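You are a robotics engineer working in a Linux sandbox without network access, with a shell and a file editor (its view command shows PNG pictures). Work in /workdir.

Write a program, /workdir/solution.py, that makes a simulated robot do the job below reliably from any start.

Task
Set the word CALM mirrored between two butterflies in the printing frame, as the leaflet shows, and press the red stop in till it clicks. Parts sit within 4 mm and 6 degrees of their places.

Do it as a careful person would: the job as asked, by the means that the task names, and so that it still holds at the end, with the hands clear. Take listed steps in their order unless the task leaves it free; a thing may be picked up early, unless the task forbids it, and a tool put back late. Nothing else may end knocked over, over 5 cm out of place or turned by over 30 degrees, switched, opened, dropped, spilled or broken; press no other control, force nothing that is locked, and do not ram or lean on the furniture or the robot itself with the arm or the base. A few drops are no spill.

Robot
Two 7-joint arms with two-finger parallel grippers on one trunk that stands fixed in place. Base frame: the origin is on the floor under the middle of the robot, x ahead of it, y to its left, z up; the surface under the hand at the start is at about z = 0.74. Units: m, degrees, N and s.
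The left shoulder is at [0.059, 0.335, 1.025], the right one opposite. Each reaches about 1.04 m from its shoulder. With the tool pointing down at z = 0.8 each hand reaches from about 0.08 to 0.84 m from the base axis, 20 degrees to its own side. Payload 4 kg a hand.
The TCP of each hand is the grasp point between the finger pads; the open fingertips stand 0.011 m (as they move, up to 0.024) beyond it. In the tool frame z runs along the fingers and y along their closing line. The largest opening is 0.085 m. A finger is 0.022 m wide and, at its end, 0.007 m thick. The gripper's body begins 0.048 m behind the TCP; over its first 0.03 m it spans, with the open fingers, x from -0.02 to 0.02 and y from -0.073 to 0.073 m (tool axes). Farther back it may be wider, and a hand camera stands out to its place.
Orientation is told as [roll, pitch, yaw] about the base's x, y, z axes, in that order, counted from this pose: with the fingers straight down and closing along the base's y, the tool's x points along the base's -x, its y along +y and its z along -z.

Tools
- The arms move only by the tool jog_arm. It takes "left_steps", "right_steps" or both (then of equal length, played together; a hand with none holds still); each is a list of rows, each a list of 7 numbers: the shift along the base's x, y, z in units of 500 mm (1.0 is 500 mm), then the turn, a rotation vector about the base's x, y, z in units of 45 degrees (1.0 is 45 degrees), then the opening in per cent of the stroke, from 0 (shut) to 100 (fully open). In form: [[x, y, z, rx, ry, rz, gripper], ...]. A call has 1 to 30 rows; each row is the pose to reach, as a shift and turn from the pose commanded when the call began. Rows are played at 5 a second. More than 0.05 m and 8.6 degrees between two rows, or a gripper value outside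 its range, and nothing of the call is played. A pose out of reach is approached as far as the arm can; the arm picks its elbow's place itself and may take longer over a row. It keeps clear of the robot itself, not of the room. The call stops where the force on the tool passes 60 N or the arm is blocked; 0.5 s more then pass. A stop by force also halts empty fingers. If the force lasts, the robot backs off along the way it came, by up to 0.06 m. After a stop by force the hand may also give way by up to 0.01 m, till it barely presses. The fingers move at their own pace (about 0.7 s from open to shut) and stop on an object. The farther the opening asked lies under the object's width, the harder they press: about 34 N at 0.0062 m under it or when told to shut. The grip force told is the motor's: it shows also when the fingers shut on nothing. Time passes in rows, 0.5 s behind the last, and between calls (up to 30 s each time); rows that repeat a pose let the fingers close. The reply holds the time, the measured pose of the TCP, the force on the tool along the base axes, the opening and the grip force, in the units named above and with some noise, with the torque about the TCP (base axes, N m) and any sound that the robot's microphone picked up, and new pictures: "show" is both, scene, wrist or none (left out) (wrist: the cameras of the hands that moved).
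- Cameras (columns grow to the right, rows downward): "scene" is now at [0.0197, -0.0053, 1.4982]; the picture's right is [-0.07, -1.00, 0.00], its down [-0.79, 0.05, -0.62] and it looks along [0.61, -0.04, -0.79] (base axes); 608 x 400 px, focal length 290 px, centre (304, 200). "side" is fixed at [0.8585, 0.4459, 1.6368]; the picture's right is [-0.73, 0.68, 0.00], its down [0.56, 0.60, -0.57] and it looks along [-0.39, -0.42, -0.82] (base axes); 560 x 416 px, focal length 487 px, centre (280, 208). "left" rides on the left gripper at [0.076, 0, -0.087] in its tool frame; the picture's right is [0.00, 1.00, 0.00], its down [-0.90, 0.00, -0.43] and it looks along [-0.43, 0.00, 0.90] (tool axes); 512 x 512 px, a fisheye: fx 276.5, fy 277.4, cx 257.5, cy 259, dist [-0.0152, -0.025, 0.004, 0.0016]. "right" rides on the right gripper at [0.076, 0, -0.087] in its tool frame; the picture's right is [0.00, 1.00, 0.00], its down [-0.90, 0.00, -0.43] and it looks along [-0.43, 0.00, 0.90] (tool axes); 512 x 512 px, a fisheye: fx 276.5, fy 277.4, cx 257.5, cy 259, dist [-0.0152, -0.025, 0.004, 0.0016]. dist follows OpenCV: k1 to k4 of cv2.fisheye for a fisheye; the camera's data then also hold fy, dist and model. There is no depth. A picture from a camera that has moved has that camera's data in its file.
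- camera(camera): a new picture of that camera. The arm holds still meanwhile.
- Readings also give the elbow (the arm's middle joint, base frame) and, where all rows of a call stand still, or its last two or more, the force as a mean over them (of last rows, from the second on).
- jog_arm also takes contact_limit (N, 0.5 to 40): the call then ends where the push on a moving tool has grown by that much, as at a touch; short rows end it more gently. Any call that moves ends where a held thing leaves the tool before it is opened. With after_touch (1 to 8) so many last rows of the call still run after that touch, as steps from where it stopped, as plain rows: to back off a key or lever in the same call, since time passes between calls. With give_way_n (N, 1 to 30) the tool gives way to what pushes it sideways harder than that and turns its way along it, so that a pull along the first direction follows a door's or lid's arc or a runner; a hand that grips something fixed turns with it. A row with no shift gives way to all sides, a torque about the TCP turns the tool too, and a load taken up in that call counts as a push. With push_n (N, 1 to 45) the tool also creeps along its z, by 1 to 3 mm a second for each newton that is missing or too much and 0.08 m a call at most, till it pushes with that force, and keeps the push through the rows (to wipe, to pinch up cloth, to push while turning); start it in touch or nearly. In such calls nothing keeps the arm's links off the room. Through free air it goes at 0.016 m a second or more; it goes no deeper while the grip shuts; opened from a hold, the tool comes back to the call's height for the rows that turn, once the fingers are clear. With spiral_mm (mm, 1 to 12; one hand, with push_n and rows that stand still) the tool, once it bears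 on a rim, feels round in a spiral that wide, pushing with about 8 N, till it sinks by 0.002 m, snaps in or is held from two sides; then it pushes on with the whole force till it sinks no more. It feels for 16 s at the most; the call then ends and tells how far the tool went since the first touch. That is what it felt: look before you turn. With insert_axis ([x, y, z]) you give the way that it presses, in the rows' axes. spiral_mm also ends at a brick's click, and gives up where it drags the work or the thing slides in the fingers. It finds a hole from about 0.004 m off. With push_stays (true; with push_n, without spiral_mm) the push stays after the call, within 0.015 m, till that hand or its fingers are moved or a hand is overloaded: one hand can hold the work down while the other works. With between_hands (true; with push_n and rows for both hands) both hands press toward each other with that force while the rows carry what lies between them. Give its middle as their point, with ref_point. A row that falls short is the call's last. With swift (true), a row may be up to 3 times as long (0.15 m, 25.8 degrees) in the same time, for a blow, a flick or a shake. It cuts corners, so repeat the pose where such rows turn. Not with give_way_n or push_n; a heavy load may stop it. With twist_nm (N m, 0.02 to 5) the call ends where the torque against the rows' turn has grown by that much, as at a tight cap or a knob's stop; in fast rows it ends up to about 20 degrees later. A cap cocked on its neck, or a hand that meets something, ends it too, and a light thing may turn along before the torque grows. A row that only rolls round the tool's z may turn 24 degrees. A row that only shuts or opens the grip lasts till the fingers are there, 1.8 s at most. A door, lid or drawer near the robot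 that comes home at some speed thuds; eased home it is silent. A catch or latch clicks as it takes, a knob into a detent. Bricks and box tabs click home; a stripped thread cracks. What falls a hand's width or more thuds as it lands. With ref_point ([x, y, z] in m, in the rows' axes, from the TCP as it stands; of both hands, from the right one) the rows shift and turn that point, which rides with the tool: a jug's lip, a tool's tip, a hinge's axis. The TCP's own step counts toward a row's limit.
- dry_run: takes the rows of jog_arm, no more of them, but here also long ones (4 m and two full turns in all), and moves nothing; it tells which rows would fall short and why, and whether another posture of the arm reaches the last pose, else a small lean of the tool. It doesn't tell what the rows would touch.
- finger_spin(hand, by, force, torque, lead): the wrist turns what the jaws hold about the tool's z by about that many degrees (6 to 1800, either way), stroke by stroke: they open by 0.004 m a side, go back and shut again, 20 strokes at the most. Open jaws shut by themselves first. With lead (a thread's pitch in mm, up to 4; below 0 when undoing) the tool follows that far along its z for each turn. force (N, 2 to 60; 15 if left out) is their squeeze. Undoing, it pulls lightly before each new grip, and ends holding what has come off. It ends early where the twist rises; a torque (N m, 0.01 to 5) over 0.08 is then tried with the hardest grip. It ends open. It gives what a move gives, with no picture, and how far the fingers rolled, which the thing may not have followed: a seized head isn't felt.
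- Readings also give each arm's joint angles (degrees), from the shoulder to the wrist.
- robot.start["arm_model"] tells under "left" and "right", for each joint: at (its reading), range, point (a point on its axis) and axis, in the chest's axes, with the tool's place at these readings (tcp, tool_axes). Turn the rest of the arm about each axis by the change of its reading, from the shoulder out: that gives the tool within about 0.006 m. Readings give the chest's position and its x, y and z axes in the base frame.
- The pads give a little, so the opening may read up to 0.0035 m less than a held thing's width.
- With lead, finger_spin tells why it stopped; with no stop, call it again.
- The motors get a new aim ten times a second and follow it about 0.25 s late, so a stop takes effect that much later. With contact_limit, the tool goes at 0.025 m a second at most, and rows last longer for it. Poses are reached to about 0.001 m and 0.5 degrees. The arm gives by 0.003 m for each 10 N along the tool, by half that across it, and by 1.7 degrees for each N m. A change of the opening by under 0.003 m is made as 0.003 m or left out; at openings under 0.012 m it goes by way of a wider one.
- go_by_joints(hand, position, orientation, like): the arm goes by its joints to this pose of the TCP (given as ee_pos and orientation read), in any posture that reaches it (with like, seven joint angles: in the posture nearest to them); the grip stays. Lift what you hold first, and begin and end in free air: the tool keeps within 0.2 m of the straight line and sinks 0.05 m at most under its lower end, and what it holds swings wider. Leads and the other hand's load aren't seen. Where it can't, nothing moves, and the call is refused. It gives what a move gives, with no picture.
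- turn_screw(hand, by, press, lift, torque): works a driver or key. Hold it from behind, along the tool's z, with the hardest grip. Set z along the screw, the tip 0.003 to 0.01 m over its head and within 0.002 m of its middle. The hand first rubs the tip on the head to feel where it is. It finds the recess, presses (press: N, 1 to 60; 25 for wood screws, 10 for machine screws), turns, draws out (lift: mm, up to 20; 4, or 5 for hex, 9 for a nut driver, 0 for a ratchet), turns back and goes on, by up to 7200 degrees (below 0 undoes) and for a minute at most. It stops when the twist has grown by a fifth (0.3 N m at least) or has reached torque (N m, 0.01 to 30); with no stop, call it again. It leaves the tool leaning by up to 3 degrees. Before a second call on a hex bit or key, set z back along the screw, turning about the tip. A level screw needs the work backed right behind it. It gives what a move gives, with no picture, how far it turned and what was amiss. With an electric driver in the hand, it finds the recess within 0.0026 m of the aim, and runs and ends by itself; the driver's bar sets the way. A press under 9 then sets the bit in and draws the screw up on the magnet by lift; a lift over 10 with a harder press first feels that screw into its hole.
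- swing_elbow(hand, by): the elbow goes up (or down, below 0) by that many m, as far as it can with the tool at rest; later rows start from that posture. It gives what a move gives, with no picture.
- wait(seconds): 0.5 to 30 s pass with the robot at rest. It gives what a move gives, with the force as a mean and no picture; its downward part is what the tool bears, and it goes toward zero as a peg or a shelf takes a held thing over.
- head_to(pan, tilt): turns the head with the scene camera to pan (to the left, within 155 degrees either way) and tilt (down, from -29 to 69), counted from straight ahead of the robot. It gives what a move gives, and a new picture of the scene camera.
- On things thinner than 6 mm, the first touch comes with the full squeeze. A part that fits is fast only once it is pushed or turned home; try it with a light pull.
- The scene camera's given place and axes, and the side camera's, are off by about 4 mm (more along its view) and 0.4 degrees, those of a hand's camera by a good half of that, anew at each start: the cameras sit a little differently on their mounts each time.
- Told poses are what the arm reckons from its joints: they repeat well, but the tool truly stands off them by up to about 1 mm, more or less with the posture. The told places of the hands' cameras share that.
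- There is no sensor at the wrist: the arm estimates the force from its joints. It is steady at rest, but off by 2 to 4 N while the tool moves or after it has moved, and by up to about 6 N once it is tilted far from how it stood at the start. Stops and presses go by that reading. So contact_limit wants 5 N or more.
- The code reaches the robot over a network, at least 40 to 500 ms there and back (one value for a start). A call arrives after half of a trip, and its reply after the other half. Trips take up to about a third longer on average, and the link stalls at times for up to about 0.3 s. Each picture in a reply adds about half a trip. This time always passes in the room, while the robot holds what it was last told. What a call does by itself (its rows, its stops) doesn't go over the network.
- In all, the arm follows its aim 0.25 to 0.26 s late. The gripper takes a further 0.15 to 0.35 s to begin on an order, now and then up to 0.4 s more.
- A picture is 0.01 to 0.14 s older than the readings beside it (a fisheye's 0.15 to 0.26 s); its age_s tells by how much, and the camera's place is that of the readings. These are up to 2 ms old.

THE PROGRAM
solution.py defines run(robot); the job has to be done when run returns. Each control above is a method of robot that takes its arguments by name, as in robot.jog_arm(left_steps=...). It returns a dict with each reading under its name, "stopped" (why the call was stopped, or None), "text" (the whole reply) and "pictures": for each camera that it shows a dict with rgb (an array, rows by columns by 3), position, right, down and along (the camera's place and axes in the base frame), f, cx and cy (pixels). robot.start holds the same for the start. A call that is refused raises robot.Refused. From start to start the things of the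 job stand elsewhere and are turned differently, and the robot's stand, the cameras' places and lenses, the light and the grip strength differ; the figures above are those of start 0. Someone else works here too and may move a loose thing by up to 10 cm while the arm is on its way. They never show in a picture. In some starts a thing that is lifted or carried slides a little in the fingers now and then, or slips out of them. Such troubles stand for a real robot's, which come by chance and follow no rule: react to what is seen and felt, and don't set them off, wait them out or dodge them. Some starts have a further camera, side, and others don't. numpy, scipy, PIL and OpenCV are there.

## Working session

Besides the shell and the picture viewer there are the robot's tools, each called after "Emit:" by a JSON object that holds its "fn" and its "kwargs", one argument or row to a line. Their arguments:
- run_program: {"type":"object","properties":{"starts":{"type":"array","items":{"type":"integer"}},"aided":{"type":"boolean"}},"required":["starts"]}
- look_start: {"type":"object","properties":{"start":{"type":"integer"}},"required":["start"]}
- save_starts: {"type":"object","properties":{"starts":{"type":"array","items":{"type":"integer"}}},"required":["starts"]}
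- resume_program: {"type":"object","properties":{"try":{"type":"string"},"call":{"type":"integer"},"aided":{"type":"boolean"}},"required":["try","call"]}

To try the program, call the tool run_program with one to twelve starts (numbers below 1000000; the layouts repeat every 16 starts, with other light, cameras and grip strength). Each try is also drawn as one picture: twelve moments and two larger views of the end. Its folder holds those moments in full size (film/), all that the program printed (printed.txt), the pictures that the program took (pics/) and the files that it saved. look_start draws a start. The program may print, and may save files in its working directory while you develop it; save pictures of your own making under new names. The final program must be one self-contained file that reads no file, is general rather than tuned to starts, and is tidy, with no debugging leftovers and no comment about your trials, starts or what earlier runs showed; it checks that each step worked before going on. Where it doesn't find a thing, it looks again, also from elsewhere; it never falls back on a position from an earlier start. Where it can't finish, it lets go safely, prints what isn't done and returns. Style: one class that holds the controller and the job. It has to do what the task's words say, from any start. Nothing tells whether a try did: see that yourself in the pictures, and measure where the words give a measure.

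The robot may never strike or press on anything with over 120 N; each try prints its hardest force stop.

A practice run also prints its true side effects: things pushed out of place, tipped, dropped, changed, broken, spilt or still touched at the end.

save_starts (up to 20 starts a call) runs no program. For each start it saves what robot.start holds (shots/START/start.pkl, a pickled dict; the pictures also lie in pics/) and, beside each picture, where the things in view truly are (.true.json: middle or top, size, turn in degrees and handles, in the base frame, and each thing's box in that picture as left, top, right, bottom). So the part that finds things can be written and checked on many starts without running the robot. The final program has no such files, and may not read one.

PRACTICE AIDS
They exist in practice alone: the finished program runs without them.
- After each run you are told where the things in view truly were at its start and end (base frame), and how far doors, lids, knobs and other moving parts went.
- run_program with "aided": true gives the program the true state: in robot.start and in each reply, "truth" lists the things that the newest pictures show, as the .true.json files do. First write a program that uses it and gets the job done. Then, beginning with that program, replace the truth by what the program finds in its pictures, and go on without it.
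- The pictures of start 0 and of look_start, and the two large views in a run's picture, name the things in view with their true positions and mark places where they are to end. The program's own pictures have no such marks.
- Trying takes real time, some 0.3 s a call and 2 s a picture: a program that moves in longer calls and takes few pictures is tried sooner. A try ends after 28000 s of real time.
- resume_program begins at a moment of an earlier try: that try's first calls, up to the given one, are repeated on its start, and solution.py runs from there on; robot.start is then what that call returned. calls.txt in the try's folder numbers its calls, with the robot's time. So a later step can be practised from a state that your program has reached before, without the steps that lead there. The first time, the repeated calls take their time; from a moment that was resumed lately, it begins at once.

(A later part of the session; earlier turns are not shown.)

```bash
cd /workdir && sed -n 420,800p solution.py
```

```text
    return correlation(wood * 1.0, colour[:, 0] - 0.65 * colour[:, 2]), ray[:, 2].mean()


def correlation(a, b):
    a, b = a - a.mean(), b - b.mean()
    return a @ b / np.sqrt((a @ a + 1e-6) * (b @ b + 0.03 ** 2 * len(b)))


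def is_red(views, point):
    """Whether the thing at a point looks red, apart from a glint on it."""
    points = point + grid((-5, 5), (-5, 5), (-6, 0, 6)) * MM
    colours = [sample(view.image, project(view, points)[None])[0] + 8 for view in views if in_sight(view, project(view, point))]
    return bool(colours) and np.median([np.percentile(colour[:, 0] / colour[:, 1], 75) for colour in colours]) > 1.58


def judge(views, kind, pose, covers=()):
    """A part with a score (0 to 1) for how well it explains the views, and whether its glyph was read."""
    edges = support(views, kind, pose, covers)
    if is_red(views, pose[:3, 3]) == (kind in GLYPHS):
        return Record(kind=kind, pose=pose, score=0.0, read=False)
    if kind not in GLYPHS:
        return Record(kind=kind, pose=pose, score=0.75 * edges.coloured + 0.25 * edges.plain, read=edges.coloured > 0.55)
    matches, squarely = np.array([face_match(view, kind, pose) for view in views]).T
    weight = squarely ** 2
    if not weight.any():
        return Record(kind=kind, pose=pose, score=0.75 * edges.plain, read=False)
    glyph = matches @ weight / weight.sum()
    share = 0.7 * min(1.0, weight.sum() / 0.3)
    score = share * (0.7 * glyph + 0.3 * edges.coloured) + (1 - share) * edges.plain
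    return Record(kind=kind, pose=pose, score=score, read=glyph > 0.68 and weight.sum() > 0.2)


# ---------------------------------------------------------------- searching

@lru_cache(None)
def resting_poses(kind):
    """The ways in which a part can lie: axes, and the height of its middle over the ground."""
    faces = [turn(face) for face in FACES[:6 if kind in GLYPHS else 3]]
    leans = [np.eye(3)] + [turn(18 * turn(a * Z) @ X) for a in range(0, 360, 60)]
    axes, heights = [], []
    for i, face in enumerate(faces):
        for lean in leans if i == 0 or kind not in GLYPHS else leans[:1]:
            for yaw in range(0, 360 if kind in GLYPHS else 180, 10):
                axes.append(lean @ turn(yaw * Z) @ face)
                heights.append(np.abs(face[2]) @ half_size(kind) + (RELIEF if face[2, 2] < -0.5 else 0))
    return np.array(axes), np.array(heights)


def edge_maps(image, valid):
    """Unit gradients of a flattened picture: for plain edges (as doubled angles), for ink and for red."""
    logs = cv2.GaussianBlur(np.log(image + 8), (0, 0), 0.9)
    gx, gy = np.gradient(logs, axis=(0, 1))
    mix = np.array([[0.33, 0.33, 0.33], [1.3, 0, -1.3]], np.float32).T
    ax, ay = gx @ mix, gy @ mix
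    energy = (ax ** 2 + ay ** 2).sum(-1) + 0.03 ** 2
    maps = [(ax ** 2 - ay ** 2).sum(-1) / energy, 2 * (ax * ay).sum(-1) / energy]
    for colour in (INK_TO_WOOD, RED_TO_OTHER):
        size = np.sqrt((gx @ colour) ** 2 + (gy @ colour) ** 2 + 0.05 ** 2)
        maps += [gx @ colour / size, gy @ colour / size]
    return np.array(maps, np.float32) * cv2.erode(valid.astype(np.uint8), np.ones((3, 3)))


def search_parts(views, spot, ground, kinds, covers=(), span=12, keep=3):
    """Tries every resting pose of these kinds around a spot and gives the best fit of each kind, best first."""
    cell, radius = 1.5 * MM, 24
    centre, size, shifts = np.r_[spot[:2], ground + 0.012], 2 * radius + 1, 2 * span + 1
    steps = np.arange(-radius - span, radius + span + 1) * cell
    views = [view for view in views if in_sight(view, project(view, centre))]
    stacks = []
    for view in views:
        maps = edge_maps(*flatten(view, centre[0] + steps, centre[1] + steps, centre[2]))
        stacks.append(np.lib.stride_tricks.sliding_window_view(maps, (shifts, shifts), (1, 2)).reshape(-1, shifts ** 2))
    found = []
    for kind in kinds if views else ():
        axes, heights = resting_poses(kind)
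        origins = np.c_[np.zeros((len(axes), 2)), heights - 0.012]
        total = weight = 0
        for view, stack in zip(views, stacks):
            eye = view.pose[:3, 3] - centre
            edges = part_edges(kind, np.einsum("hji,hj->hi", axes, eye - origins), 4 * MM)
            points, along, outward = (a @ axes.transpose(0, 2, 1) for a in (edges.points, edges.along, edges.outward))
            ray = points + origins[:, None] - eye
            index = np.clip(np.round((eye - ray * eye[2] / ray[..., 2:])[..., :2] / cell) + radius, 0, size - 1).astype(int)
            normal = np.cross(along, ray)
            normal = unit(normal[..., :2] * np.sign((normal * outward).sum(-1, keepdims=True)))[edges.seen]
            coloured = edges.colour.any(-1)[edges.seen]
            doubled = np.c_[normal[:, 0] ** 2 - normal[:, 1] ** 2, 2 * normal[:, 0] * normal[:, 1]]
            layer = np.where(coloured, 2 if kind in GLYPHS else 4, 0)[:, None] + (0, 1)
            columns = layer * size ** 2 + (index[edges.seen] @ (size, 1))[:, None]
            template = sparse.csr_matrix((np.where(coloured[:, None], normal, doubled).astype(np.float32).ravel(), columns.ravel(),
                                          np.r_[0, 2 * np.cumsum(edges.seen.sum(1))]), (len(axes), len(stack)))
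            total = total + ndimage.maximum_filter((template @ stack).reshape(-1, shifts, shifts), (1, 2, 2))
            weight = weight + edges.seen.sum(1)
        total = total.reshape(len(axes), -1) / (weight[:, None] + 25 * len(views))
        merit, fits = total.max(1), []
        for _ in range(keep):
            best = merit.argmax()
            shift = (np.array(divmod(total[best].argmax(), shifts)) - span - 0.5) * cell
            pose = fit_pose(views, kind, rigid(axes[best], centre + origins[best] + np.r_[shift, 0]), covers=covers)
            fits.append(judge(views, kind, pose, covers))
            merit[np.einsum("hij,ij->h", axes, axes[best]) > 2.85] = -1
        found.append(max(fits, key=lambda fit: fit.score))
    return sorted(found, key=lambda fit: -fit.score)


def scan_pattern(view, channel, points, values, yaws, xs, ys):
    """Finds a pattern of light and dark points on a grid of level places and turns: its pose and correlation."""
    cell = xs[1] - xs[0]
    pad = int(np.linalg.norm(points[:, :2], axis=1).max() / cell) + 2
    layers = {}
    for z in np.unique(points[:, 2]):
        image, valid = flatten(view, xs[0] + np.arange(-pad, len(xs) + pad) * cell, ys[0] + np.arange(-pad, len(ys) + pad) * cell, z)
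        shade = cv2.GaussianBlur(np.log(image[..., channel] + 25), (0, 0), 0.6)
        layers[z] = np.where(valid, shade, shade[valid].mean() if valid.any() else 0)
    values, best = unit(values - values.mean()).astype(np.float32), (-1.0, None)
    for yaw in yaws:
        product, total, squares = np.zeros((3, len(xs), len(ys)), np.float32)
        for (i, j, _), z, value in zip(np.round(points @ turn(yaw * Z).T / cell).astype(int) + pad, points[:, 2], values):
            window = layers[z][i:i + len(xs), j:j + len(ys)]
            product += value * window
            total += window
            squares += window * window
        score = product / np.sqrt(np.maximum(squares - total ** 2 / len(values), 0) + 0.1 ** 2 * len(values))
        i, j = np.unravel_index(score.argmax(), score.shape)
        best = max(best, (float(score[i, j]), rigid(turn(yaw * Z), (xs[i], ys[j], 0))), key=lambda pair: pair[0])
    return best[1], best[0]


def scan_frame(view, table, xs, ys):
    """The frame's rough pose in one view: a dark body with a light label and mark, on a light table."""
    body = np.vstack([grid(np.linspace(-100, 100, 15), (22, 33)), grid((-100, -80, -60, 58, 70, 102), (-33, -22)),
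                      grid((-102, 102), (-10, 0, 10))])
    light = np.vstack([grid(np.linspace(-41, 41, 12), [-28]), [(86, -28)] * 3])
    around = np.vstack([grid(np.linspace(-100, 100, 12), (-55, 55)), grid((-124, 124), (-30, -10, 10, 30))])
    points = np.vstack([body, light, around]) * MM
    values = np.r_[[0.0] * len(body), [1.0] * len(light), [0.8] * len(around)]
    pose, score = scan_pattern(view, 0, np.c_[points, np.full(len(points), table + FRAME_HEIGHT)], values, range(0, 360, 4), xs, ys)
    return rigid(origin=Z * (table + FRAME_HEIGHT)) @ pose, score


def scan_leaflet(view, table, xs, ys):
    """The leaflet's rough pose in one view: white margins round its dark pictures, over the table."""
    dark = np.vstack([grid(np.linspace(20, 180, 8), (20, 66)), [(-165, 45), (-165, 66), (-130, 72), (-40, 22), (-70, 20), (-45, 56)],
                      grid((-180, -160, -140, -120), [208])])
    white = np.vstack([grid(np.linspace(-200, 200, 14), [4]), grid((-200, -188, -14, -4), (20, 45, 66)),
                       grid((-180, -160, -140, -120), (180, 245)), grid((120, 160, 195), [280])])
    below = grid(np.linspace(-200, 200, 14), [-12])
    flat = np.vstack([dark, white, below]) * MM
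    rise = np.maximum(flat[:, 1], 0) / np.hypot(1, LEAFLET_LEAN)
    points = np.c_[flat[:, 0], rise * LEAFLET_LEAN + np.minimum(flat[:, 1], 0), table + rise]
    values = np.r_[[0.0] * len(dark), [1.0] * len(white), [0.6] * len(below)]
    pose, score = scan_pattern(view, 2, points, values, range(-136, -43, 2), xs, ys)
    return rigid(origin=Z * table) @ pose, score


def scan_table_end(view, table):
    """How far to the left the table ends: there the plainest long edge runs straight ahead."""
    xs, ys = np.arange(0.32, 0.9, 0.005), np.arange(0.3, 0.8, 0.003)
    image, valid = flatten(view, xs, ys, table)
    change = np.linalg.norm(ndimage.gaussian_filter(np.log(image + 10), (1, 1.5, 0), order=(0, 1, 0)), axis=-1)
    return ys[np.percentile(ndimage.maximum_filter1d(change * valid, 3, axis=1), 45, axis=0).argmax()]


def fit_mount(views):
    """How a hand's camera sits off its told place, from the open fingertips in its views, and their support."""
    told = rigid(CAMERA_AXES, CAMERA_AT)
    views = [Record(**{**vars(view), "pose": told}) for view in views]
    starts = [rigid(origin=shift * MM) for shift in np.vstack([np.zeros(3), 3 * CAMERA_AXES.T, -3 * CAMERA_AXES.T])]
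    fits = [fit_pose(views, "fingers", start, (12, 8, 5, 3, 2, 1.5), (6, 6, 6, 0.05, 0.05, 0.2)) for start in starts]
    scores = [support(views, "fingers", fit).all for fit in fits]
    return inverse(fits[np.argmax(scores)] @ told) @ told, max(scores)


def find_spots(views, table, xs, ys, covers, least):
    """Places where something small stands out from all that lies around it, the plainest first."""
    cell = xs[1] - xs[0]
    ring = np.round(np.array(arc(0, 0, 0.032, 0.032, 0, 337.5, 16)) / cell).astype(int)
    mix = np.array([[0.33, 0.33, 0.33], [1.4, 0, -1.4], [1.4, -1.4, 0]], np.float32).T
    total, weight = np.zeros((2, len(xs), len(ys)))
    for view in views:
        image, valid = flatten(view, xs, ys, table + 0.014)
        colour = cv2.GaussianBlur(np.log(image + 10), (0, 0), 0.7) @ mix
        contrast = np.sort([np.linalg.norm(colour - np.roll(colour, shift, (0, 1)), axis=-1) for shift in ring], 0)[2]
        points = grid(xs, ys, [table + 0.014])
        valid &= ~hidden(view, points, covers).reshape(valid.shape)
        share = ndimage.binary_erosion(valid, iterations=2) * unit(view.pose[:3, 3] - points)[:, 2].reshape(valid.shape) ** 4
        total += share * np.minimum(contrast, 0.35)
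        weight += share
    merit = ndimage.gaussian_filter(total / (weight + 0.03), 0.0065 / cell)
    peaks = np.argwhere((merit == ndimage.maximum_filter(merit, int(0.032 / cell))) & (merit > least))
    return [np.array([xs[i], ys[j], table + 0.014]) for i, j in sorted(peaks, key=lambda peak: -merit[tuple(peak)])]


def ground_colours(views, centre, radius):
    """Points on a level disc, and for each view how much redder than the table they look (nan where it doesn't show them)."""
    disc = centre + radius / 15 * np.array([cell for cell in grid(range(-15, 16), range(-15, 16), [0]) if cell @ cell <= 225])
    points, found = np.vstack([disc, centre + 0.02 * grid(range(-12, 13), range(-12, 13), [0])]), []
    for view in views:
        pixels = project(view, points)
        colour = np.log(sample(cv2.blur(view.image, (5, 5)), pixels[None])[0] + 8)
        warmth = np.where(in_sight(view, pixels), colour[:, 0] - colour[:, 2], np.nan)
        if np.isfinite(warmth[len(disc):]).any():
            found.append(warmth[:len(disc)] - np.nanpercentile(warmth[len(disc):], 75))
    return disc, np.reshape(found, (-1, len(disc)))


def find_board(views, centre):
    """The box of the piece of board that lies near a point on the table, if any does."""
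    disc, warmth = ground_colours(views, centre + Z * BOARD_HEIGHT, 0.055)
    grey = (warmth < -0.2).sum(0) > (warmth >= -0.2).sum(0)
    if grey.sum() < 25:
        return None
    middle, size, yaw = cv2.minAreaRect(disc[grey, :2].astype(np.float32))
    return rigid(turn(yaw * Z), (*middle, centre[2])), np.array([size[0] / 2 + 0.003, size[1] / 2 + 0.003, BOARD_HEIGHT])


def clutter(views, centre):
    """The share of the ground round a point that doesn't look like bare table."""
    shares = [np.mean(np.abs(warmth) > 0.2) for warmth in ground_colours(views, centre, 0.04)[1] if np.isfinite(warmth).mean() > 0.9]
    return np.median(shares) if shares else 0.2


# ---------------------------------------------------------------- the arm and the hand

def posture(hand, pose):
    """How an arm stands at a pose with its elbow up and a little out, and its strain (under 1 is within reach)."""
    line = pose[:3, 3] - WRIST_TO_TCP * pose[:3, 2] - SHOULDER[hand]
    reach, level = np.linalg.norm(line), unit(np.array([-line[1], line[0], 0]))
    along = min((UPPER_ARM ** 2 - FOREARM ** 2 + reach ** 2) / (2 * reach), UPPER_ARM)
    aside = 0.94 * np.cross(unit(line), level) + 0.34 * SIDE[hand] * level
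    forearm = unit(line - unit(line) * along - aside * np.sqrt(UPPER_ARM ** 2 - along ** 2))
    bend, roll = np.degrees(np.arccos(forearm @ pose[:3, 2])), -SIDE[hand] * heading(forearm @ pose[:3, :3])
    # The wrist should bend the way that the elbow does, or at least sideways.
    alike = unit(np.cross(aside, line)) @ unit(np.cross(forearm, pose[:3, 2]))
    ahead = bend * (alike + 0.2 * (1 - alike ** 2))
    across = -SIDE[hand] * (SHOULDER[hand] + line)[1]
    limits = ((reach - 0.65) / 0.065, (0.38 - reach) / 0.08, (across - 0.1) / 0.13,
              (bend - 90) / 20, (32 - ahead) / 20, (abs(roll) - 135) / 35)
    return Record(roll=roll, strain=max(0, *limits))


def swing_path(hand, start, roll, goal, shift=0.04, angle=8):
    """Poses from start, where the wrist has that roll, to goal; they turn the way round that the wrist's stops allow."""
    ends = []
    for pose, wrist in ((start, roll), (goal, posture(hand, goal).roll)):
        lean = unit(np.cross(pose[:3, 2], Z)) * np.degrees(np.arccos(np.clip(-pose[2, 2], -1, 1)))
        near = heading(pose[:3, 3] - SHOULDER[hand]) + SIDE[hand] * (145 - wrist)
        twist = heading(turn(-lean) @ -pose[:3, 0])
        ends.append(np.r_[pose[:3, 3], lean[:2], near + (twist - near + 180) % 360 - 180])
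    change = ends[1] - ends[0]
    count = int(max(np.linalg.norm(change[:3]) / shift, (np.linalg.norm(change[3:5]) + abs(change[5])) / angle)) + 1
    return [rigid(turn((*at[3:5], 0)) @ turn(at[5] * Z) @ TOOL_DOWN, at[:3]) for at in np.linspace(*ends, count + 1)[1:]]


def straight_path(start, goal, shift, angle=4):
    way, rotation = goal[:3, 3] - start[:3, 3], turn_vector(goal[:3, :3] @ start[:3, :3].T)
    count = int(max(np.linalg.norm(way) / shift, np.linalg.norm(rotation) / angle)) + 1
    return [rigid(turn(rotation * k / count) @ start[:3, :3], start[:3, 3] + way * k / count) for k in range(1, count + 1)]


def shifted(pose, shift):
    return rigid(pose[:3, :3], pose[:3, 3] + shift)


def tilt(pose):
    return np.degrees(np.arccos(np.clip(pose[2, 2], -1, 1)))


def lies_flat(pose):
    return np.abs(pose[2, :3]).max() > np.cos(np.radians(6))


def levelled(pose):
    """The pose laid flat on one of its faces, if it nearly is."""
    up = max(np.vstack([pose[:3, :3].T, -pose[:3, :3].T]), key=lambda face: face[2])
    return rigid(turn(np.degrees(np.cross(up, Z))) @ pose[:3, :3], pose[:3, 3]) if lies_flat(pose) else pose


@lru_cache(None)
def hand_points(gap):
    """Points on the outside of the fingers, the gripper's body, the wrist and the camera, with room to draw back."""
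    finger = np.vstack([grid(np.linspace(-0.5, 0.5, 7) * FINGER_WIDTH, (gap / 2, gap / 2 + thick * MM), [tip_length(gap) - back * MM])
                        for back, thick in ((0, 7), (4, 7), (8, 8), (14, 10), (20, 14), (30, 20), (45, 28))])
    body = grid((-0.02, 0.02), np.linspace(-0.073, 0.073, 11), (-0.048, -0.063, -0.078))
    wrist = [(x, y, z) for x, y in arc(0, 0, 0.047, 0.047, 0, 330, 12) for z in np.linspace(-0.078, -0.38, 8)]
    camera = CAMERA_AT + grid((-0.025, 0, 0.022), (-0.03, -0.01, 0.01, 0.03), (0.012, -0.03, -0.07))
    return np.vstack([finger, finger * (1, -1, 1), body, wrist, camera])


def grip_width(kind, closing):
    return abs(closing) @ (WIDTH[kind], DEPTH, TYPE_HEIGHT)


def grip_pose(kind, closing, approach, tip):
    """The tool's pose in a part's axes, with the middle between its fingertips at tip."""
    return rigid(np.array([np.cross(closing, approach), closing, approach]).T, tip - approach * tip_length(grip_width(kind, closing)))


def twins(kind, pose, axes=(Z,)):
    """The pose and, for the stop, those that look the same: half a turn round these axes."""
    return [pose] + [pose @ rigid(turn(180 * axis)) for axis in axes if kind not in GLYPHS]


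def box_of(part):
    return part.pose, half_size(part.kind) + Z * relief(part.kind) / 2


def overlap(part, other):
    """Whether two parts reach well into each other."""
    core = grid(*[(-1, 0, 1)] * 3) * (half_size(part.kind) - 4 * MM)
    return box_distance(carry(part.pose, core), other.pose, half_size(other.kind)).min() < 0


# ---------------------------------------------------------------- the job

class Typesetter:
    """Moves the robot and does the job.  A step that doesn't work raises RuntimeError."""

    def __init__(self, robot):
        self.robot, self.reading = robot, robot.start
        self.hand, self.held = "left", None
        self.aim = {hand: self.measured(hand) for hand in SIDE}
        self.opening = dict.fromkeys(SIDE, STROKE)
        self.mount, self.drift = {}, {hand: [] for hand in SIDE}
        self.frame, self.leaflet, self.shelf, self.board = None, None, None, None
        self.overview, self.parts, self.line = [], [], []
        # The spots that were tried since a part was last lifted, and the grips since one was last brought on.
        self.vain, self.missed = [], []
        self.stop_top, self.clicked, self.margin = np.zeros(3), False, 0
        # Whether the frame and its line need another look before the next step, and what may lie loose on it.
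        self.in_doubt, self.suspects = False, []

    # ------------------------------------------------------------ moving

    def call(self, control, **arguments):
        """Runs one of the robot's controls and listens for a click."""
        reply = getattr(self.robot, control)(**arguments)
        self.clicked |= any(sound in str(reply.get("heard")) for sound in ("snap", "click"))
        return reply

    def measured(self, hand):
        roll, pitch, yaw = self.reading[hand + "_orientation"]
        return rigid(turn(yaw * Z) @ turn(pitch * Y) @ turn(roll * X) @ TOOL_DOWN, self.reading[hand + "_ee_pos"])

    @property
    def tool(self):
        return self.measured(self.hand)

    @property
    def gap(self):
        return self.reading[self.hand + "_finger_gap"]

    def inward(self):
        """The level direction from the working hand to its shoulder."""
        return unit((SHOULDER[self.hand] - self.tool[:3, 3]) * (1, 1, 0))

    def rows(self, hand, poses):
        """These poses as the steps of one call, counted from where the hand was last sent."""
        start, opening = self.aim[hand], 100 * self.opening[hand] / STROKE
        rows = [np.r_[(pose[:3, 3] - start[:3, 3]) / 0.5, turn_vector(pose[:3, :3] @ start[:3, :3].T) / 45, opening] for pose in poses]
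        return {hand + "_steps": [row.tolist() for row in rows]}

    def play(self, poses, **limits):
        """Takes the hand through these poses and tells whether it was stopped or fell short."""
        for first in range(0, len(poses), 20):
            chunk = poses[first:first + 20]
            self.reading = self.call("jog_arm", **self.rows(self.hand, chunk), **limits)
            off = inverse(chunk[-1]) @ self.tool
            short = np.linalg.norm(off[:3, 3]) > 0.006 or np.linalg.norm(turn_vector(off[:3, :3])) > 4
            stopped = self.reading["stopped"] or short
            self.aim[self.hand] = self.tool if stopped else chunk[-1]
            if self.held and (self.gap < self.held.width - 0.005 or "left the tool" in str(stopped)):
                kind = self.held.kind
                self.release()
                self.parts[-1].pose[2, 3] = self.ground(self.parts[-1].pose[:3, 3]) + TYPE_HEIGHT / 2
                self.suspects = [kind] if np.linalg.norm((self.tool - self.frame)[:2, 3]) < 0.18 else []
                raise RuntimeError(f"the {kind} slipped out of the fingers")
            if stopped:
                return True
        return False
```

```bash
cd /workdir && sed -n 800,1170p solution.py
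```

```text
    def move(self, goal, step=0.015, **limits):
        """A short straight move; tells whether it was stopped or fell short."""
        return self.play(straight_path(self.aim[self.hand], goal, step), **limits)

    def nudge(self, way, step=0.015, **limits):
        return self.move(shifted(self.aim[self.hand], way), step, **limits)

    def obstacles(self):
        """The boxes of the things that stand higher than the table."""
        return [box for box in (self.leaflet, self.shelf, (rigid(origin=COUNTER_CORNER - COUNTER_HALF), COUNTER_HALF)) if box]

    def route(self, goal):
        """The legs of a way to a pose: up if need be, then over all on the table and clear of the obstacles."""
        start, roll, points, ways = self.aim[self.hand], self.reading[self.hand + "_joint angles"][6], hand_points(STROKE), []
        for detour in DETOURS:
            stops = [shifted(pose, detour + Z * max(0, TABLE + 0.073 - carry(pose, points)[:, 2].min())) for pose in (start, goal)]
            over = swing_path(self.hand, stops[0], roll, stops[1])
            swept = np.vstack([carry(pose, points) for pose in over[:-1] or stops])
            ways.append((min(box_distance(swept, *box).min() for box in self.obstacles()), stops, over))
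            if ways[-1][0] > 0.01:
                break
        _, stops, over = max(ways, key=lambda way: way[0])
        up, on = straight_path(start, stops[0], 0.04), over + straight_path(stops[1], goal, 0.04) + [goal] * 2
        return [up, on] if stops[0][2, 3] - start[2, 3] > 0.02 else [up + on]

    def travel(self, goal):
        """Goes to a pose in free air and comes to rest there."""
        for _ in range(2):
            if not any(self.play(leg) for leg in self.route(goal)):
                return
            if self.reading["stopped"]:
                break
        self.unwind()
        raise RuntimeError(f"the {self.hand} hand didn't get where it was sent")

    def unwind(self):
        """Frees an arm that is stuck: lifts the hand and the elbow, and parks it by its joints."""
        self.nudge(max(0, TABLE + 0.2 - self.tool[2, 3]) * (Z + 0.3 * self.inward()))
        self.call("swing_elbow", hand=self.hand, by=0.3)
        self.park_joints()

    def park_joints(self):
        self.reading = self.call("go_by_joints", hand=self.hand, position=list(PARKING[self.hand]), orientation=[0, 0, 0],
                                 like=PARKED_JOINTS)
        self.aim[self.hand] = self.tool

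    def can_reach(self, hand, goals):
        """Asks the robot whether a hand can go through these poses."""
        poses, start, roll = [], self.aim[hand], self.reading[hand + "_joint angles"][6]
        for goal in goals:
            poses += swing_path(hand, start, roll, goal, 0.5, 70)
            start, roll = goal, posture(hand, goal).roll
        reply = self.call("dry_run", **self.rows(hand, poses))
        return "every row is in reach" in reply["text"]

    def set_fingers(self, opening):
        self.opening[self.hand] = opening
        self.play([self.aim[self.hand]] * 2)

    def park(self):
        self.opening[self.hand] = STROKE
        self.travel(rigid(TOOL_DOWN, PARKING[self.hand]))
        self.park_joints()

    def use(self, hand):
        """Makes this the working hand; the other one is parked."""
        if hand != self.hand:
            self.park()
            self.hand = hand

    def clearance(self, pose, gap, ground, beside=None):
        """How far the hand at a pose stays from the ground and from all known things but one."""
        points = carry(pose, hand_points(gap))
        frame = shifted(self.frame, -Z * FRAME_HEIGHT / 2), np.r_[FRAME_HALF, FRAME_HEIGHT / 2]
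        boxes = [frame, self.board] + self.obstacles()
        boxes += [box_of(part) for part in self.parts if part is not beside and np.linalg.norm(part.pose[:3, 3] - pose[:3, 3]) < 0.2]
        boxes += [(seat, half + self.margin * X) for seat, half in map(box_of, self.set_parts())]
        return min(points[:, 2].min() - ground, *(box_distance(points, *box).min() for box in boxes if box))

    # ------------------------------------------------------------ looking

    def snap(self):
        """A view from the hand's camera, in the axes of the arm's readings."""
        view = make_view(self.call("camera", camera=self.hand)["pictures"][self.hand], self.mount.get(self.hand, np.eye(4)), self.gap)
        self.drift[self.hand].append(self.tool[:3, 3] - view.tool[:3, 3])
        drift = np.median(self.drift[self.hand][-12:], 0)
        view.pose, view.tool = shifted(view.pose, drift), shifted(view.tool, drift)
        return view

    def viewpoint(self, hand, point, twist, distance, beyond=0.0):
        """A pose that has the point that far ahead of the fingers, leaning outward if need be; None if there is none."""
        for lean in (0, 10, 20, 30):
            axes = turn(lean * unit(np.cross(point - SHOULDER[hand], Z))) @ turn(twist * Z) @ TOOL_DOWN
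            pose = rigid(axes, point - axes @ (-beyond, 0, distance))
            if posture(hand, pose).strain < 0.85 and self.clearance(pose, STROKE, TABLE + 0.03) > 0.012:
                return pose
        return None

    def look_at(self, point, twists, count, distance=0.08, beyond=0.0):
        """Views of a point, with the hand turned to the first so many of these twists that it can reach."""
        views = []
        for twist in twists:
            pose = self.viewpoint(self.hand, point, twist, distance, beyond)
            if pose is not None and len(views) < count:
                self.opening[self.hand] = STROKE
                self.travel(pose)
                views.append(self.snap())
        return views

    def easy_twists(self, point, *offsets):
        """Twists counted from the one that has the camera nearly under the forearm."""
        return [heading(point - SHOULDER[self.hand]) + SIDE[self.hand] * offset for offset in offsets]

    def nearer_hand(self, point):
        return min(SIDE, key=lambda hand: np.linalg.norm(point - SHOULDER[hand]) - 0.08 * (hand == self.hand))

    def set_parts(self):
        """The parts that are in the frame already."""
        return [Record(kind=kind, pose=self.frame @ self.seat(index), score=1, read=True) for index, kind in enumerate(self.line)]

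    def covers(self):
        """The boxes that may hide a loose part: the parts that are set, the frame's four walls and the leaflet."""
        boxes = [(pose, half - 0.7 * MM) for pose, half in map(box_of, self.set_parts())]
        for axis, side in itertools.product(np.eye(2), (1, -1)):
            middle, half = side * axis * (FRAME_HALF + SLOT_HALF) / 2, FRAME_HALF - axis * (FRAME_HALF + SLOT_HALF) / 2
            boxes.append((self.frame @ rigid(origin=np.r_[middle, -FRAME_HEIGHT / 2]), np.r_[half, FRAME_HEIGHT / 2 - 0.5 * MM]))
        return boxes + [self.leaflet]

    def on_frame(self, point):
        return (np.abs(carry(inverse(self.frame), point)[:2]) < FRAME_HALF).all()

    def ground(self, point):
        """About how high the foot of a part lies there: on the table or a board, or on the frame or in its slot."""
        return self.frame[2, 3] - SLOT_DEPTH / 2 if self.on_frame(point) else TABLE + BOARD_HEIGHT / 2

    def find_scene(self):
        """Finds the frame, the leaflet and the shelf roughly with the head's camera."""
        pan, nod = self.reading["head pan, tilt"]
        for more_pan, more_nod in ((0, 0), (0, -12), (20, 0), (-20, 0)):
            view = make_view(self.call("head_to", pan=pan + more_pan, tilt=nod + more_nod)["pictures"]["scene"])
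            frame, frame_score = scan_frame(view, TABLE, np.arange(0.3, 0.95, 0.004), np.arange(-0.5, 0.5, 0.004))
            leaflet, leaflet_score = scan_leaflet(view, TABLE, np.arange(0.55, 1.1, 0.005), np.arange(-0.5, 0.5, 0.005))
            if frame_score > 0.7 and leaflet_score > 0.55:
                half = np.hypot(1, LEAFLET_LEAN) * LEAFLET_HEIGHT / 2
                leaflet = leaflet @ rigid(turn(-np.degrees(np.arctan(LEAFLET_LEAN)) * X)) @ rigid(origin=Z * half)
                self.frame, self.leaflet = frame, (leaflet, np.array([LEAFLET_HALF + 0.01, 0.006, half + 0.01]))
                self.shelf = rigid(origin=(SHELF_FRONT, scan_table_end(view, TABLE), TABLE) + SHELF_HALF * (1, 1, 0)), SHELF_HALF
                return
        raise RuntimeError("the frame and the leaflet weren't found")

    def refit_frame(self, views):
        """Brings the frame's pose up to date, also if it was moved; tells whether the views show it."""
        def fit(start, along, reaches):
            level = rigid(turn(heading(start[:, 0]) * Z), (*start[:2, 3], TABLE + FRAME_HEIGHT)) @ rigid(origin=along * MM * X)
            covers = [(level @ inverse(self.frame) @ pose, half) for pose, half in map(box_of, self.set_parts())]
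            if self.held:
                covers += [(view.tool @ self.held.pose, half_size(self.held.kind) + MM) for view in views]
            pose = fit_pose(views, "frame", level, reaches, (8, 8, 0.5, 0.02, 0.02, 5), covers)
            return Record(pose=pose, score=support(views, "frame", pose, covers).all - 0.17 * bool(along))

        start, steps = self.frame, np.arange(-0.14, 0.14, 0.003)
        for reaches in ((4, 3, 2, 1.5, 1.5), (12, 8, 5, 3, 2, 1.5, 1.5)):
            # The long edges fit anywhere along the frame's length, so a place there that fits much better wins.
            best = max((fit(start, along, reaches) for along in (0, -5, 5, -10, 10, -15, 15)), key=lambda fit: fit.score)
            if best.score > 0.62:
                self.frame = best.pose
                return True
            start = scan_frame(views[0], TABLE, self.frame[0, 3] + steps, self.frame[1, 3] + steps)[0]
        return False

    def add_part(self, found):
        """Takes the best of these fits that is good into the list of loose parts, in place of worse ones that it overlaps.

        A block on its face shows only its size; if that is about right, it is the one that is being set.
        """
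        wanted = LINE[len(self.line)]
        for fit in sorted(found, key=lambda fit: -fit.score - 0.05 * (fit.kind == wanted and tilt(fit.pose) > 150)):
            good = fit.score > (0.45 if lies_flat(fit.pose) and not fit.read else 0.57)
            best = all(fit.score > part.score + 0.1 for part in self.parts + self.set_parts() if overlap(fit, part))
            if good and best and all(box_distance(fit.pose[:3, 3], *box) > 0.008 for box in self.obstacles()):
                fit.pose = levelled(fit.pose)
                self.parts = [part for part in self.parts if not overlap(fit, part)] + [fit]
                return

    def update_parts(self, views, centre, radius, least=0.2):
        """Brings the list of loose parts up to date as far as the views show them round a centre."""
        def shown(point):
            near, corners = np.linalg.norm((point - centre)[:2]) < radius, point + 0.012 * grid((-1, 1), (-1, 1), [0])
            return [view for view in views if near and in_sight(view, project(view, corners)).all()]

        known, covers = [part for part in self.parts if shown(part.pose[:3, 3])], self.covers()
        self.parts = [part for part in self.parts if not shown(part.pose[:3, 3])]
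        for part in known:
            spot = part.pose[:3, 3]
            poses = [fit_pose(shown(spot), part.kind, levelled(part.pose), leeway=(8, 8, 8) + turns, covers=covers)
                     for turns in ((20, 20, 20), (0.5, 0.5, 0.5))]
            fit = max((judge(shown(spot), part.kind, pose, covers) for pose in poses),
                      key=lambda fit: fit.score + 0.06 * lies_flat(fit.pose))
            sure = fit.read and fit.score > 0.7
            fit.score += 0.06 * (fit.read and lies_flat(fit.pose))
            self.add_part([fit] + ([] if sure else search_parts(shown(spot), spot, self.ground(spot), WIDTH, covers)))
        steps = np.arange(-radius - 0.04, radius + 0.04, 0.002)
        masks = [(shifted(self.frame, -0.008 * Z), np.r_[FRAME_HALF + 0.004, 0.014]), (self.leaflet[0], self.leaflet[1] + 0.012)]
        for spot in find_spots(views, TABLE, centre[0] + steps, centre[1] + steps, masks + covers, least)[:20]:
            if shown(spot) and all(np.linalg.norm((spot - part.pose[:3, 3])[:2]) > 0.022 for part in self.parts):
                self.add_part(search_parts(shown(spot), spot, self.ground(spot), WIDTH, covers))

    def view_frame(self, count):
        """Close views of the frame; if it isn't where it was, the head's camera seeks it anew."""
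        for _ in range(2):
            middle = self.frame[:3, 3]
            self.use(self.nearer_hand(middle))
            views = self.look_at(middle, self.easy_twists(middle, 20, 110, 200, 65, 155, 245), count, 0.11)
            if views and self.refit_frame(views):
                return views
            self.park()
            self.find_scene()
        raise RuntimeError("the frame wasn't seen")

    def search_frame(self, kinds):
        """Looks for a part of these kinds on the frame and close beside it, where it doesn't stand out from the ground."""
        views = self.view_frame(3)
        spots = carry(self.frame, 0.032 * grid(range(-4, 5), range(-2, 3), [0]))
        self.add_part([fit for spot in spots for fit in search_parts(views, spot, self.ground(spot), kinds, self.covers())])

    def survey(self, hand, stations, least=0.2):
        """Looks over one side of the table from above; the first time, this also tells how the hand's camera sits."""
        self.use(hand)
        views = []
        for ahead, aside, twist in stations:
            point = np.array([ahead, self.frame[1, 3] + SIDE[hand] * aside, TABLE])
            point[1] = np.clip(point[1], -0.55, self.shelf[0][1, 3] - SHELF_HALF[1] - 0.14)
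            views += self.look_at(point, self.easy_twists(point, twist, twist + 30, twist + 60), 1, 0.19)
        if not views:
            raise RuntimeError(f"the {hand} hand can't look over the table")
        if hand not in self.mount:
            mount, score = fit_mount(views)
            if score < 0.4:
                raise RuntimeError(f"the {hand} camera doesn't show the fingers")
            self.mount[hand] = mount
            for view in views:
                view.pose = view.pose @ mount
        self.refit_frame(views)
        self.update_parts(views, np.array([0.6, self.frame[1, 3] + SIDE[hand] * 0.27, 0]), 0.36, least)
        self.overview = self.overview[-6:] + views

    def nearest_part(self, point, radius):
        near = [part for part in self.parts if np.linalg.norm((part.pose[:3, 3] - point)[:2]) < radius]
        return min(near, key=lambda part: np.linalg.norm(part.pose[:3, 3] - point), default=None)

    def inspect(self, point):
        """Looks closely at what lies at a point, from all round if its glyph isn't seen at once."""
        self.use(self.nearer_hand(point))
        views = self.look_at(point, self.easy_twists(point, 20, 110, 200, 65, 155, 245), 2)
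        self.update_parts(views, point, 0.1)
        for twist in self.easy_twists(point, 170, 230, 280, 110, 60, 10):
            part = self.nearest_part(point, 0.025)
            if part is None or part.read:
                break
            more = self.look_at(part.pose[:3, 3], [twist], 1, 0.055, 0.035)
            views = views[-3:] + more
            if more:
                self.update_parts(views, part.pose[:3, 3], 0.02)
        self.board = find_board(views, np.r_[point[:2], TABLE])
        return self.nearest_part(point, 0.025)

    def stray_part(self):
        """The loose part on the frame that is nearest to the red mark, freshly seen from close by, if there is any."""
        kinds, self.suspects = self.suspects, []
        if kinds:
            self.in_doubt = True
            self.search_frame(kinds)
        spots = [part.pose[:3, 3] for part in self.parts if self.on_frame(part.pose[:3, 3]) and (part.read or kinds)]
        return next(filter(None, map(self.inspect, sorted(spots, key=lambda spot: -spot @ self.frame[:3, 0]))), None)

    def locate(self, kind, place):
        """A loose part of that kind, freshly seen from close by; after three vain tries at a spot it is sought elsewhere."""
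        searches = [partial(self.search_frame, [kind])]
        searches += [partial(self.survey, hand, stations, 0.14) for stations in SURVEYS[1:] + SURVEYS[:1]
                     for hand in sorted(SIDE, key=lambda hand: hand != self.hand)]
        tried = []
        if len(self.vain) > 2:
            tried, self.vain = self.vain, []

        def worth_a_look(part):
            looks = sum(np.linalg.norm(part.pose[:3, 3] - point) < 0.015 for point in tried)
            return looks < 2 if part.kind == kind else looks < 1 and not part.read

        def rank(part):
            return np.linalg.norm(part.pose[:3, 3] - place) + (part.kind != kind) + (not part.read)

        for _ in range(25):
            likely = list(filter(worth_a_look, self.parts))
            if likely:
                tried.append(min(likely, key=rank).pose[:3, 3])
                part = self.inspect(tried[-1])
                if part and part.kind == kind:
                    return part
            elif searches:
                searches.pop(0)()
        raise RuntimeError(f"the {kind} wasn't found")

    # ------------------------------------------------------------ planning

    def seat(self, index=None):
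        """Where a part of the line belongs (the next one, if none is named), in the frame's axes."""
        index = len(self.line) if index is None else index
        half = half_size(LINE[index])
        return rigid(origin=(sum(WIDTH[kind] for kind in LINE[:index]) + half[0] - SLOT_HALF[0], 0, half[2] - SLOT_DEPTH))

    def poses_of(self, part):
        """The poses that a part may be in, with the stop's top at the end where it is thought to be."""
        poses = twins(part.kind, part.pose, (X, Y, Z))
        return [pose for pose in poses if pose[:3, 2] @ self.stop_top > 0.3] or poses

    def opening_for(self, tool, width, part):
        """The opening with which the fingers get round a part, and what its narrowness costs; None if they don't."""
        shut = self.clearance(tool, width, TABLE, part)
        for cost, extra in enumerate((0.018, 0.012, 0.008, 0.005)):
            least = (1.9 - 0.3 * cost) * MM
            if shut > least and self.clearance(tool, width + extra, TABLE, part) > least:
                return width + extra, 0.3 * cost
        return None

    def plans_to_set(self, part, poses):
        """The ways to take a part by its top, between front and back, straight to its place."""
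        half, seat, plans = half_size(part.kind), self.frame @ self.seat(), []
        for pose, flip, pitch in itertools.product(poses, (1, -1), (0, -10, 10, -20, 20, -30, 30)):
            lean = np.radians(pitch)
            depth = 2 * half[2] - SLOT_DEPTH - max(0.002, FINGER_WIDTH / 2 * abs(np.sin(lean)))
            beside = FINGER_WIDTH / 2 / np.cos(lean) + depth * max(np.tan(-lean), 0) + 0.002 - half[0]
            grip = grip_pose(part.kind, flip * Y, turn(pitch * Y) @ -Z, np.array([max(beside, 0), 0, half[2] - depth]))
            if tilt(pose) > 40 or (pose @ grip)[2, 2] > -0.7:
                continue
            for hand in SIDE:
                strain = max(posture(hand, pose @ grip).strain, posture(hand, seat @ grip).strain)
                clear = strain < 1 and box_distance(carry(seat @ grip, hand_points(DEPTH)), *self.leaflet).min() > 0.008
                opening = clear and self.opening_for(pose @ grip, DEPTH, part)
                if opening:
                    cost = 2 * strain ** 2 + (pitch / 20) ** 2 + opening[1] + 0.3 * (hand != self.hand)
                    plans.append(Record(hand=hand, pose=pose, grip=grip, width=DEPTH, opening=opening[0],
                                        goal=seat, to_frame=True, cost=cost))
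        return sorted(plans, key=lambda plan: plan.cost)

    def bare_spots(self, part):
        """Spots on the near side of the table where a part can be set down, the best first."""
        spots = []
        for x, y in grid(np.arange(0.40, 0.57, 0.04), self.frame[1, 3] + np.arange(-0.2, 0.21, 0.05)):
            spot = np.array([x, y, TABLE])
            room = min([box_distance(spot, self.frame, np.r_[FRAME_HALF, FRAME_HEIGHT])]
                       + [np.linalg.norm(spot - other.pose[:3, 3]) - 0.02 for other in self.parts if other is not part])
            if room > 0.05:
                spots.append((10 * clutter(self.overview, spot) - 10 * min(room, 0.1) + 2 * abs(y), spot))
        return [spot for _, spot in sorted(spots, key=lambda pair: pair[0])]

    def resting_places(self, part):
        """Poses in which a part can be set down, each with the cost of getting it to its place from there."""
        places = []
        for (index, spot), face, yaw in itertools.product(enumerate(self.bare_spots(part)[:2]), FACES, range(0, 360, 30)):
            up = turn(face)[2].round()
            pose = rigid(turn(yaw * Z) @ turn(face), spot + Z * (abs(up) @ half_size(part.kind)))
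            if up[2] > 0:
                later = self.plans_to_set(Record(kind=part.kind), twins(part.kind, pose))
                cost = later[0].cost if later else 9
            else:
                side = X if up[2] else up
                grips = [grip_pose(part.kind, flip * np.cross(side, Z), -unit(side + Z * (1 + 2 * up[2])), 0 * Z) for flip in (1, -1)]
                cost = 10 - 10 * up[2] + 2 * min(posture(hand, pose @ grip).strain for hand in SIDE for grip in grips) ** 2
            places.append(Record(pose=pose, up=up, cost=cost + 0.3 * index))
        return places
```

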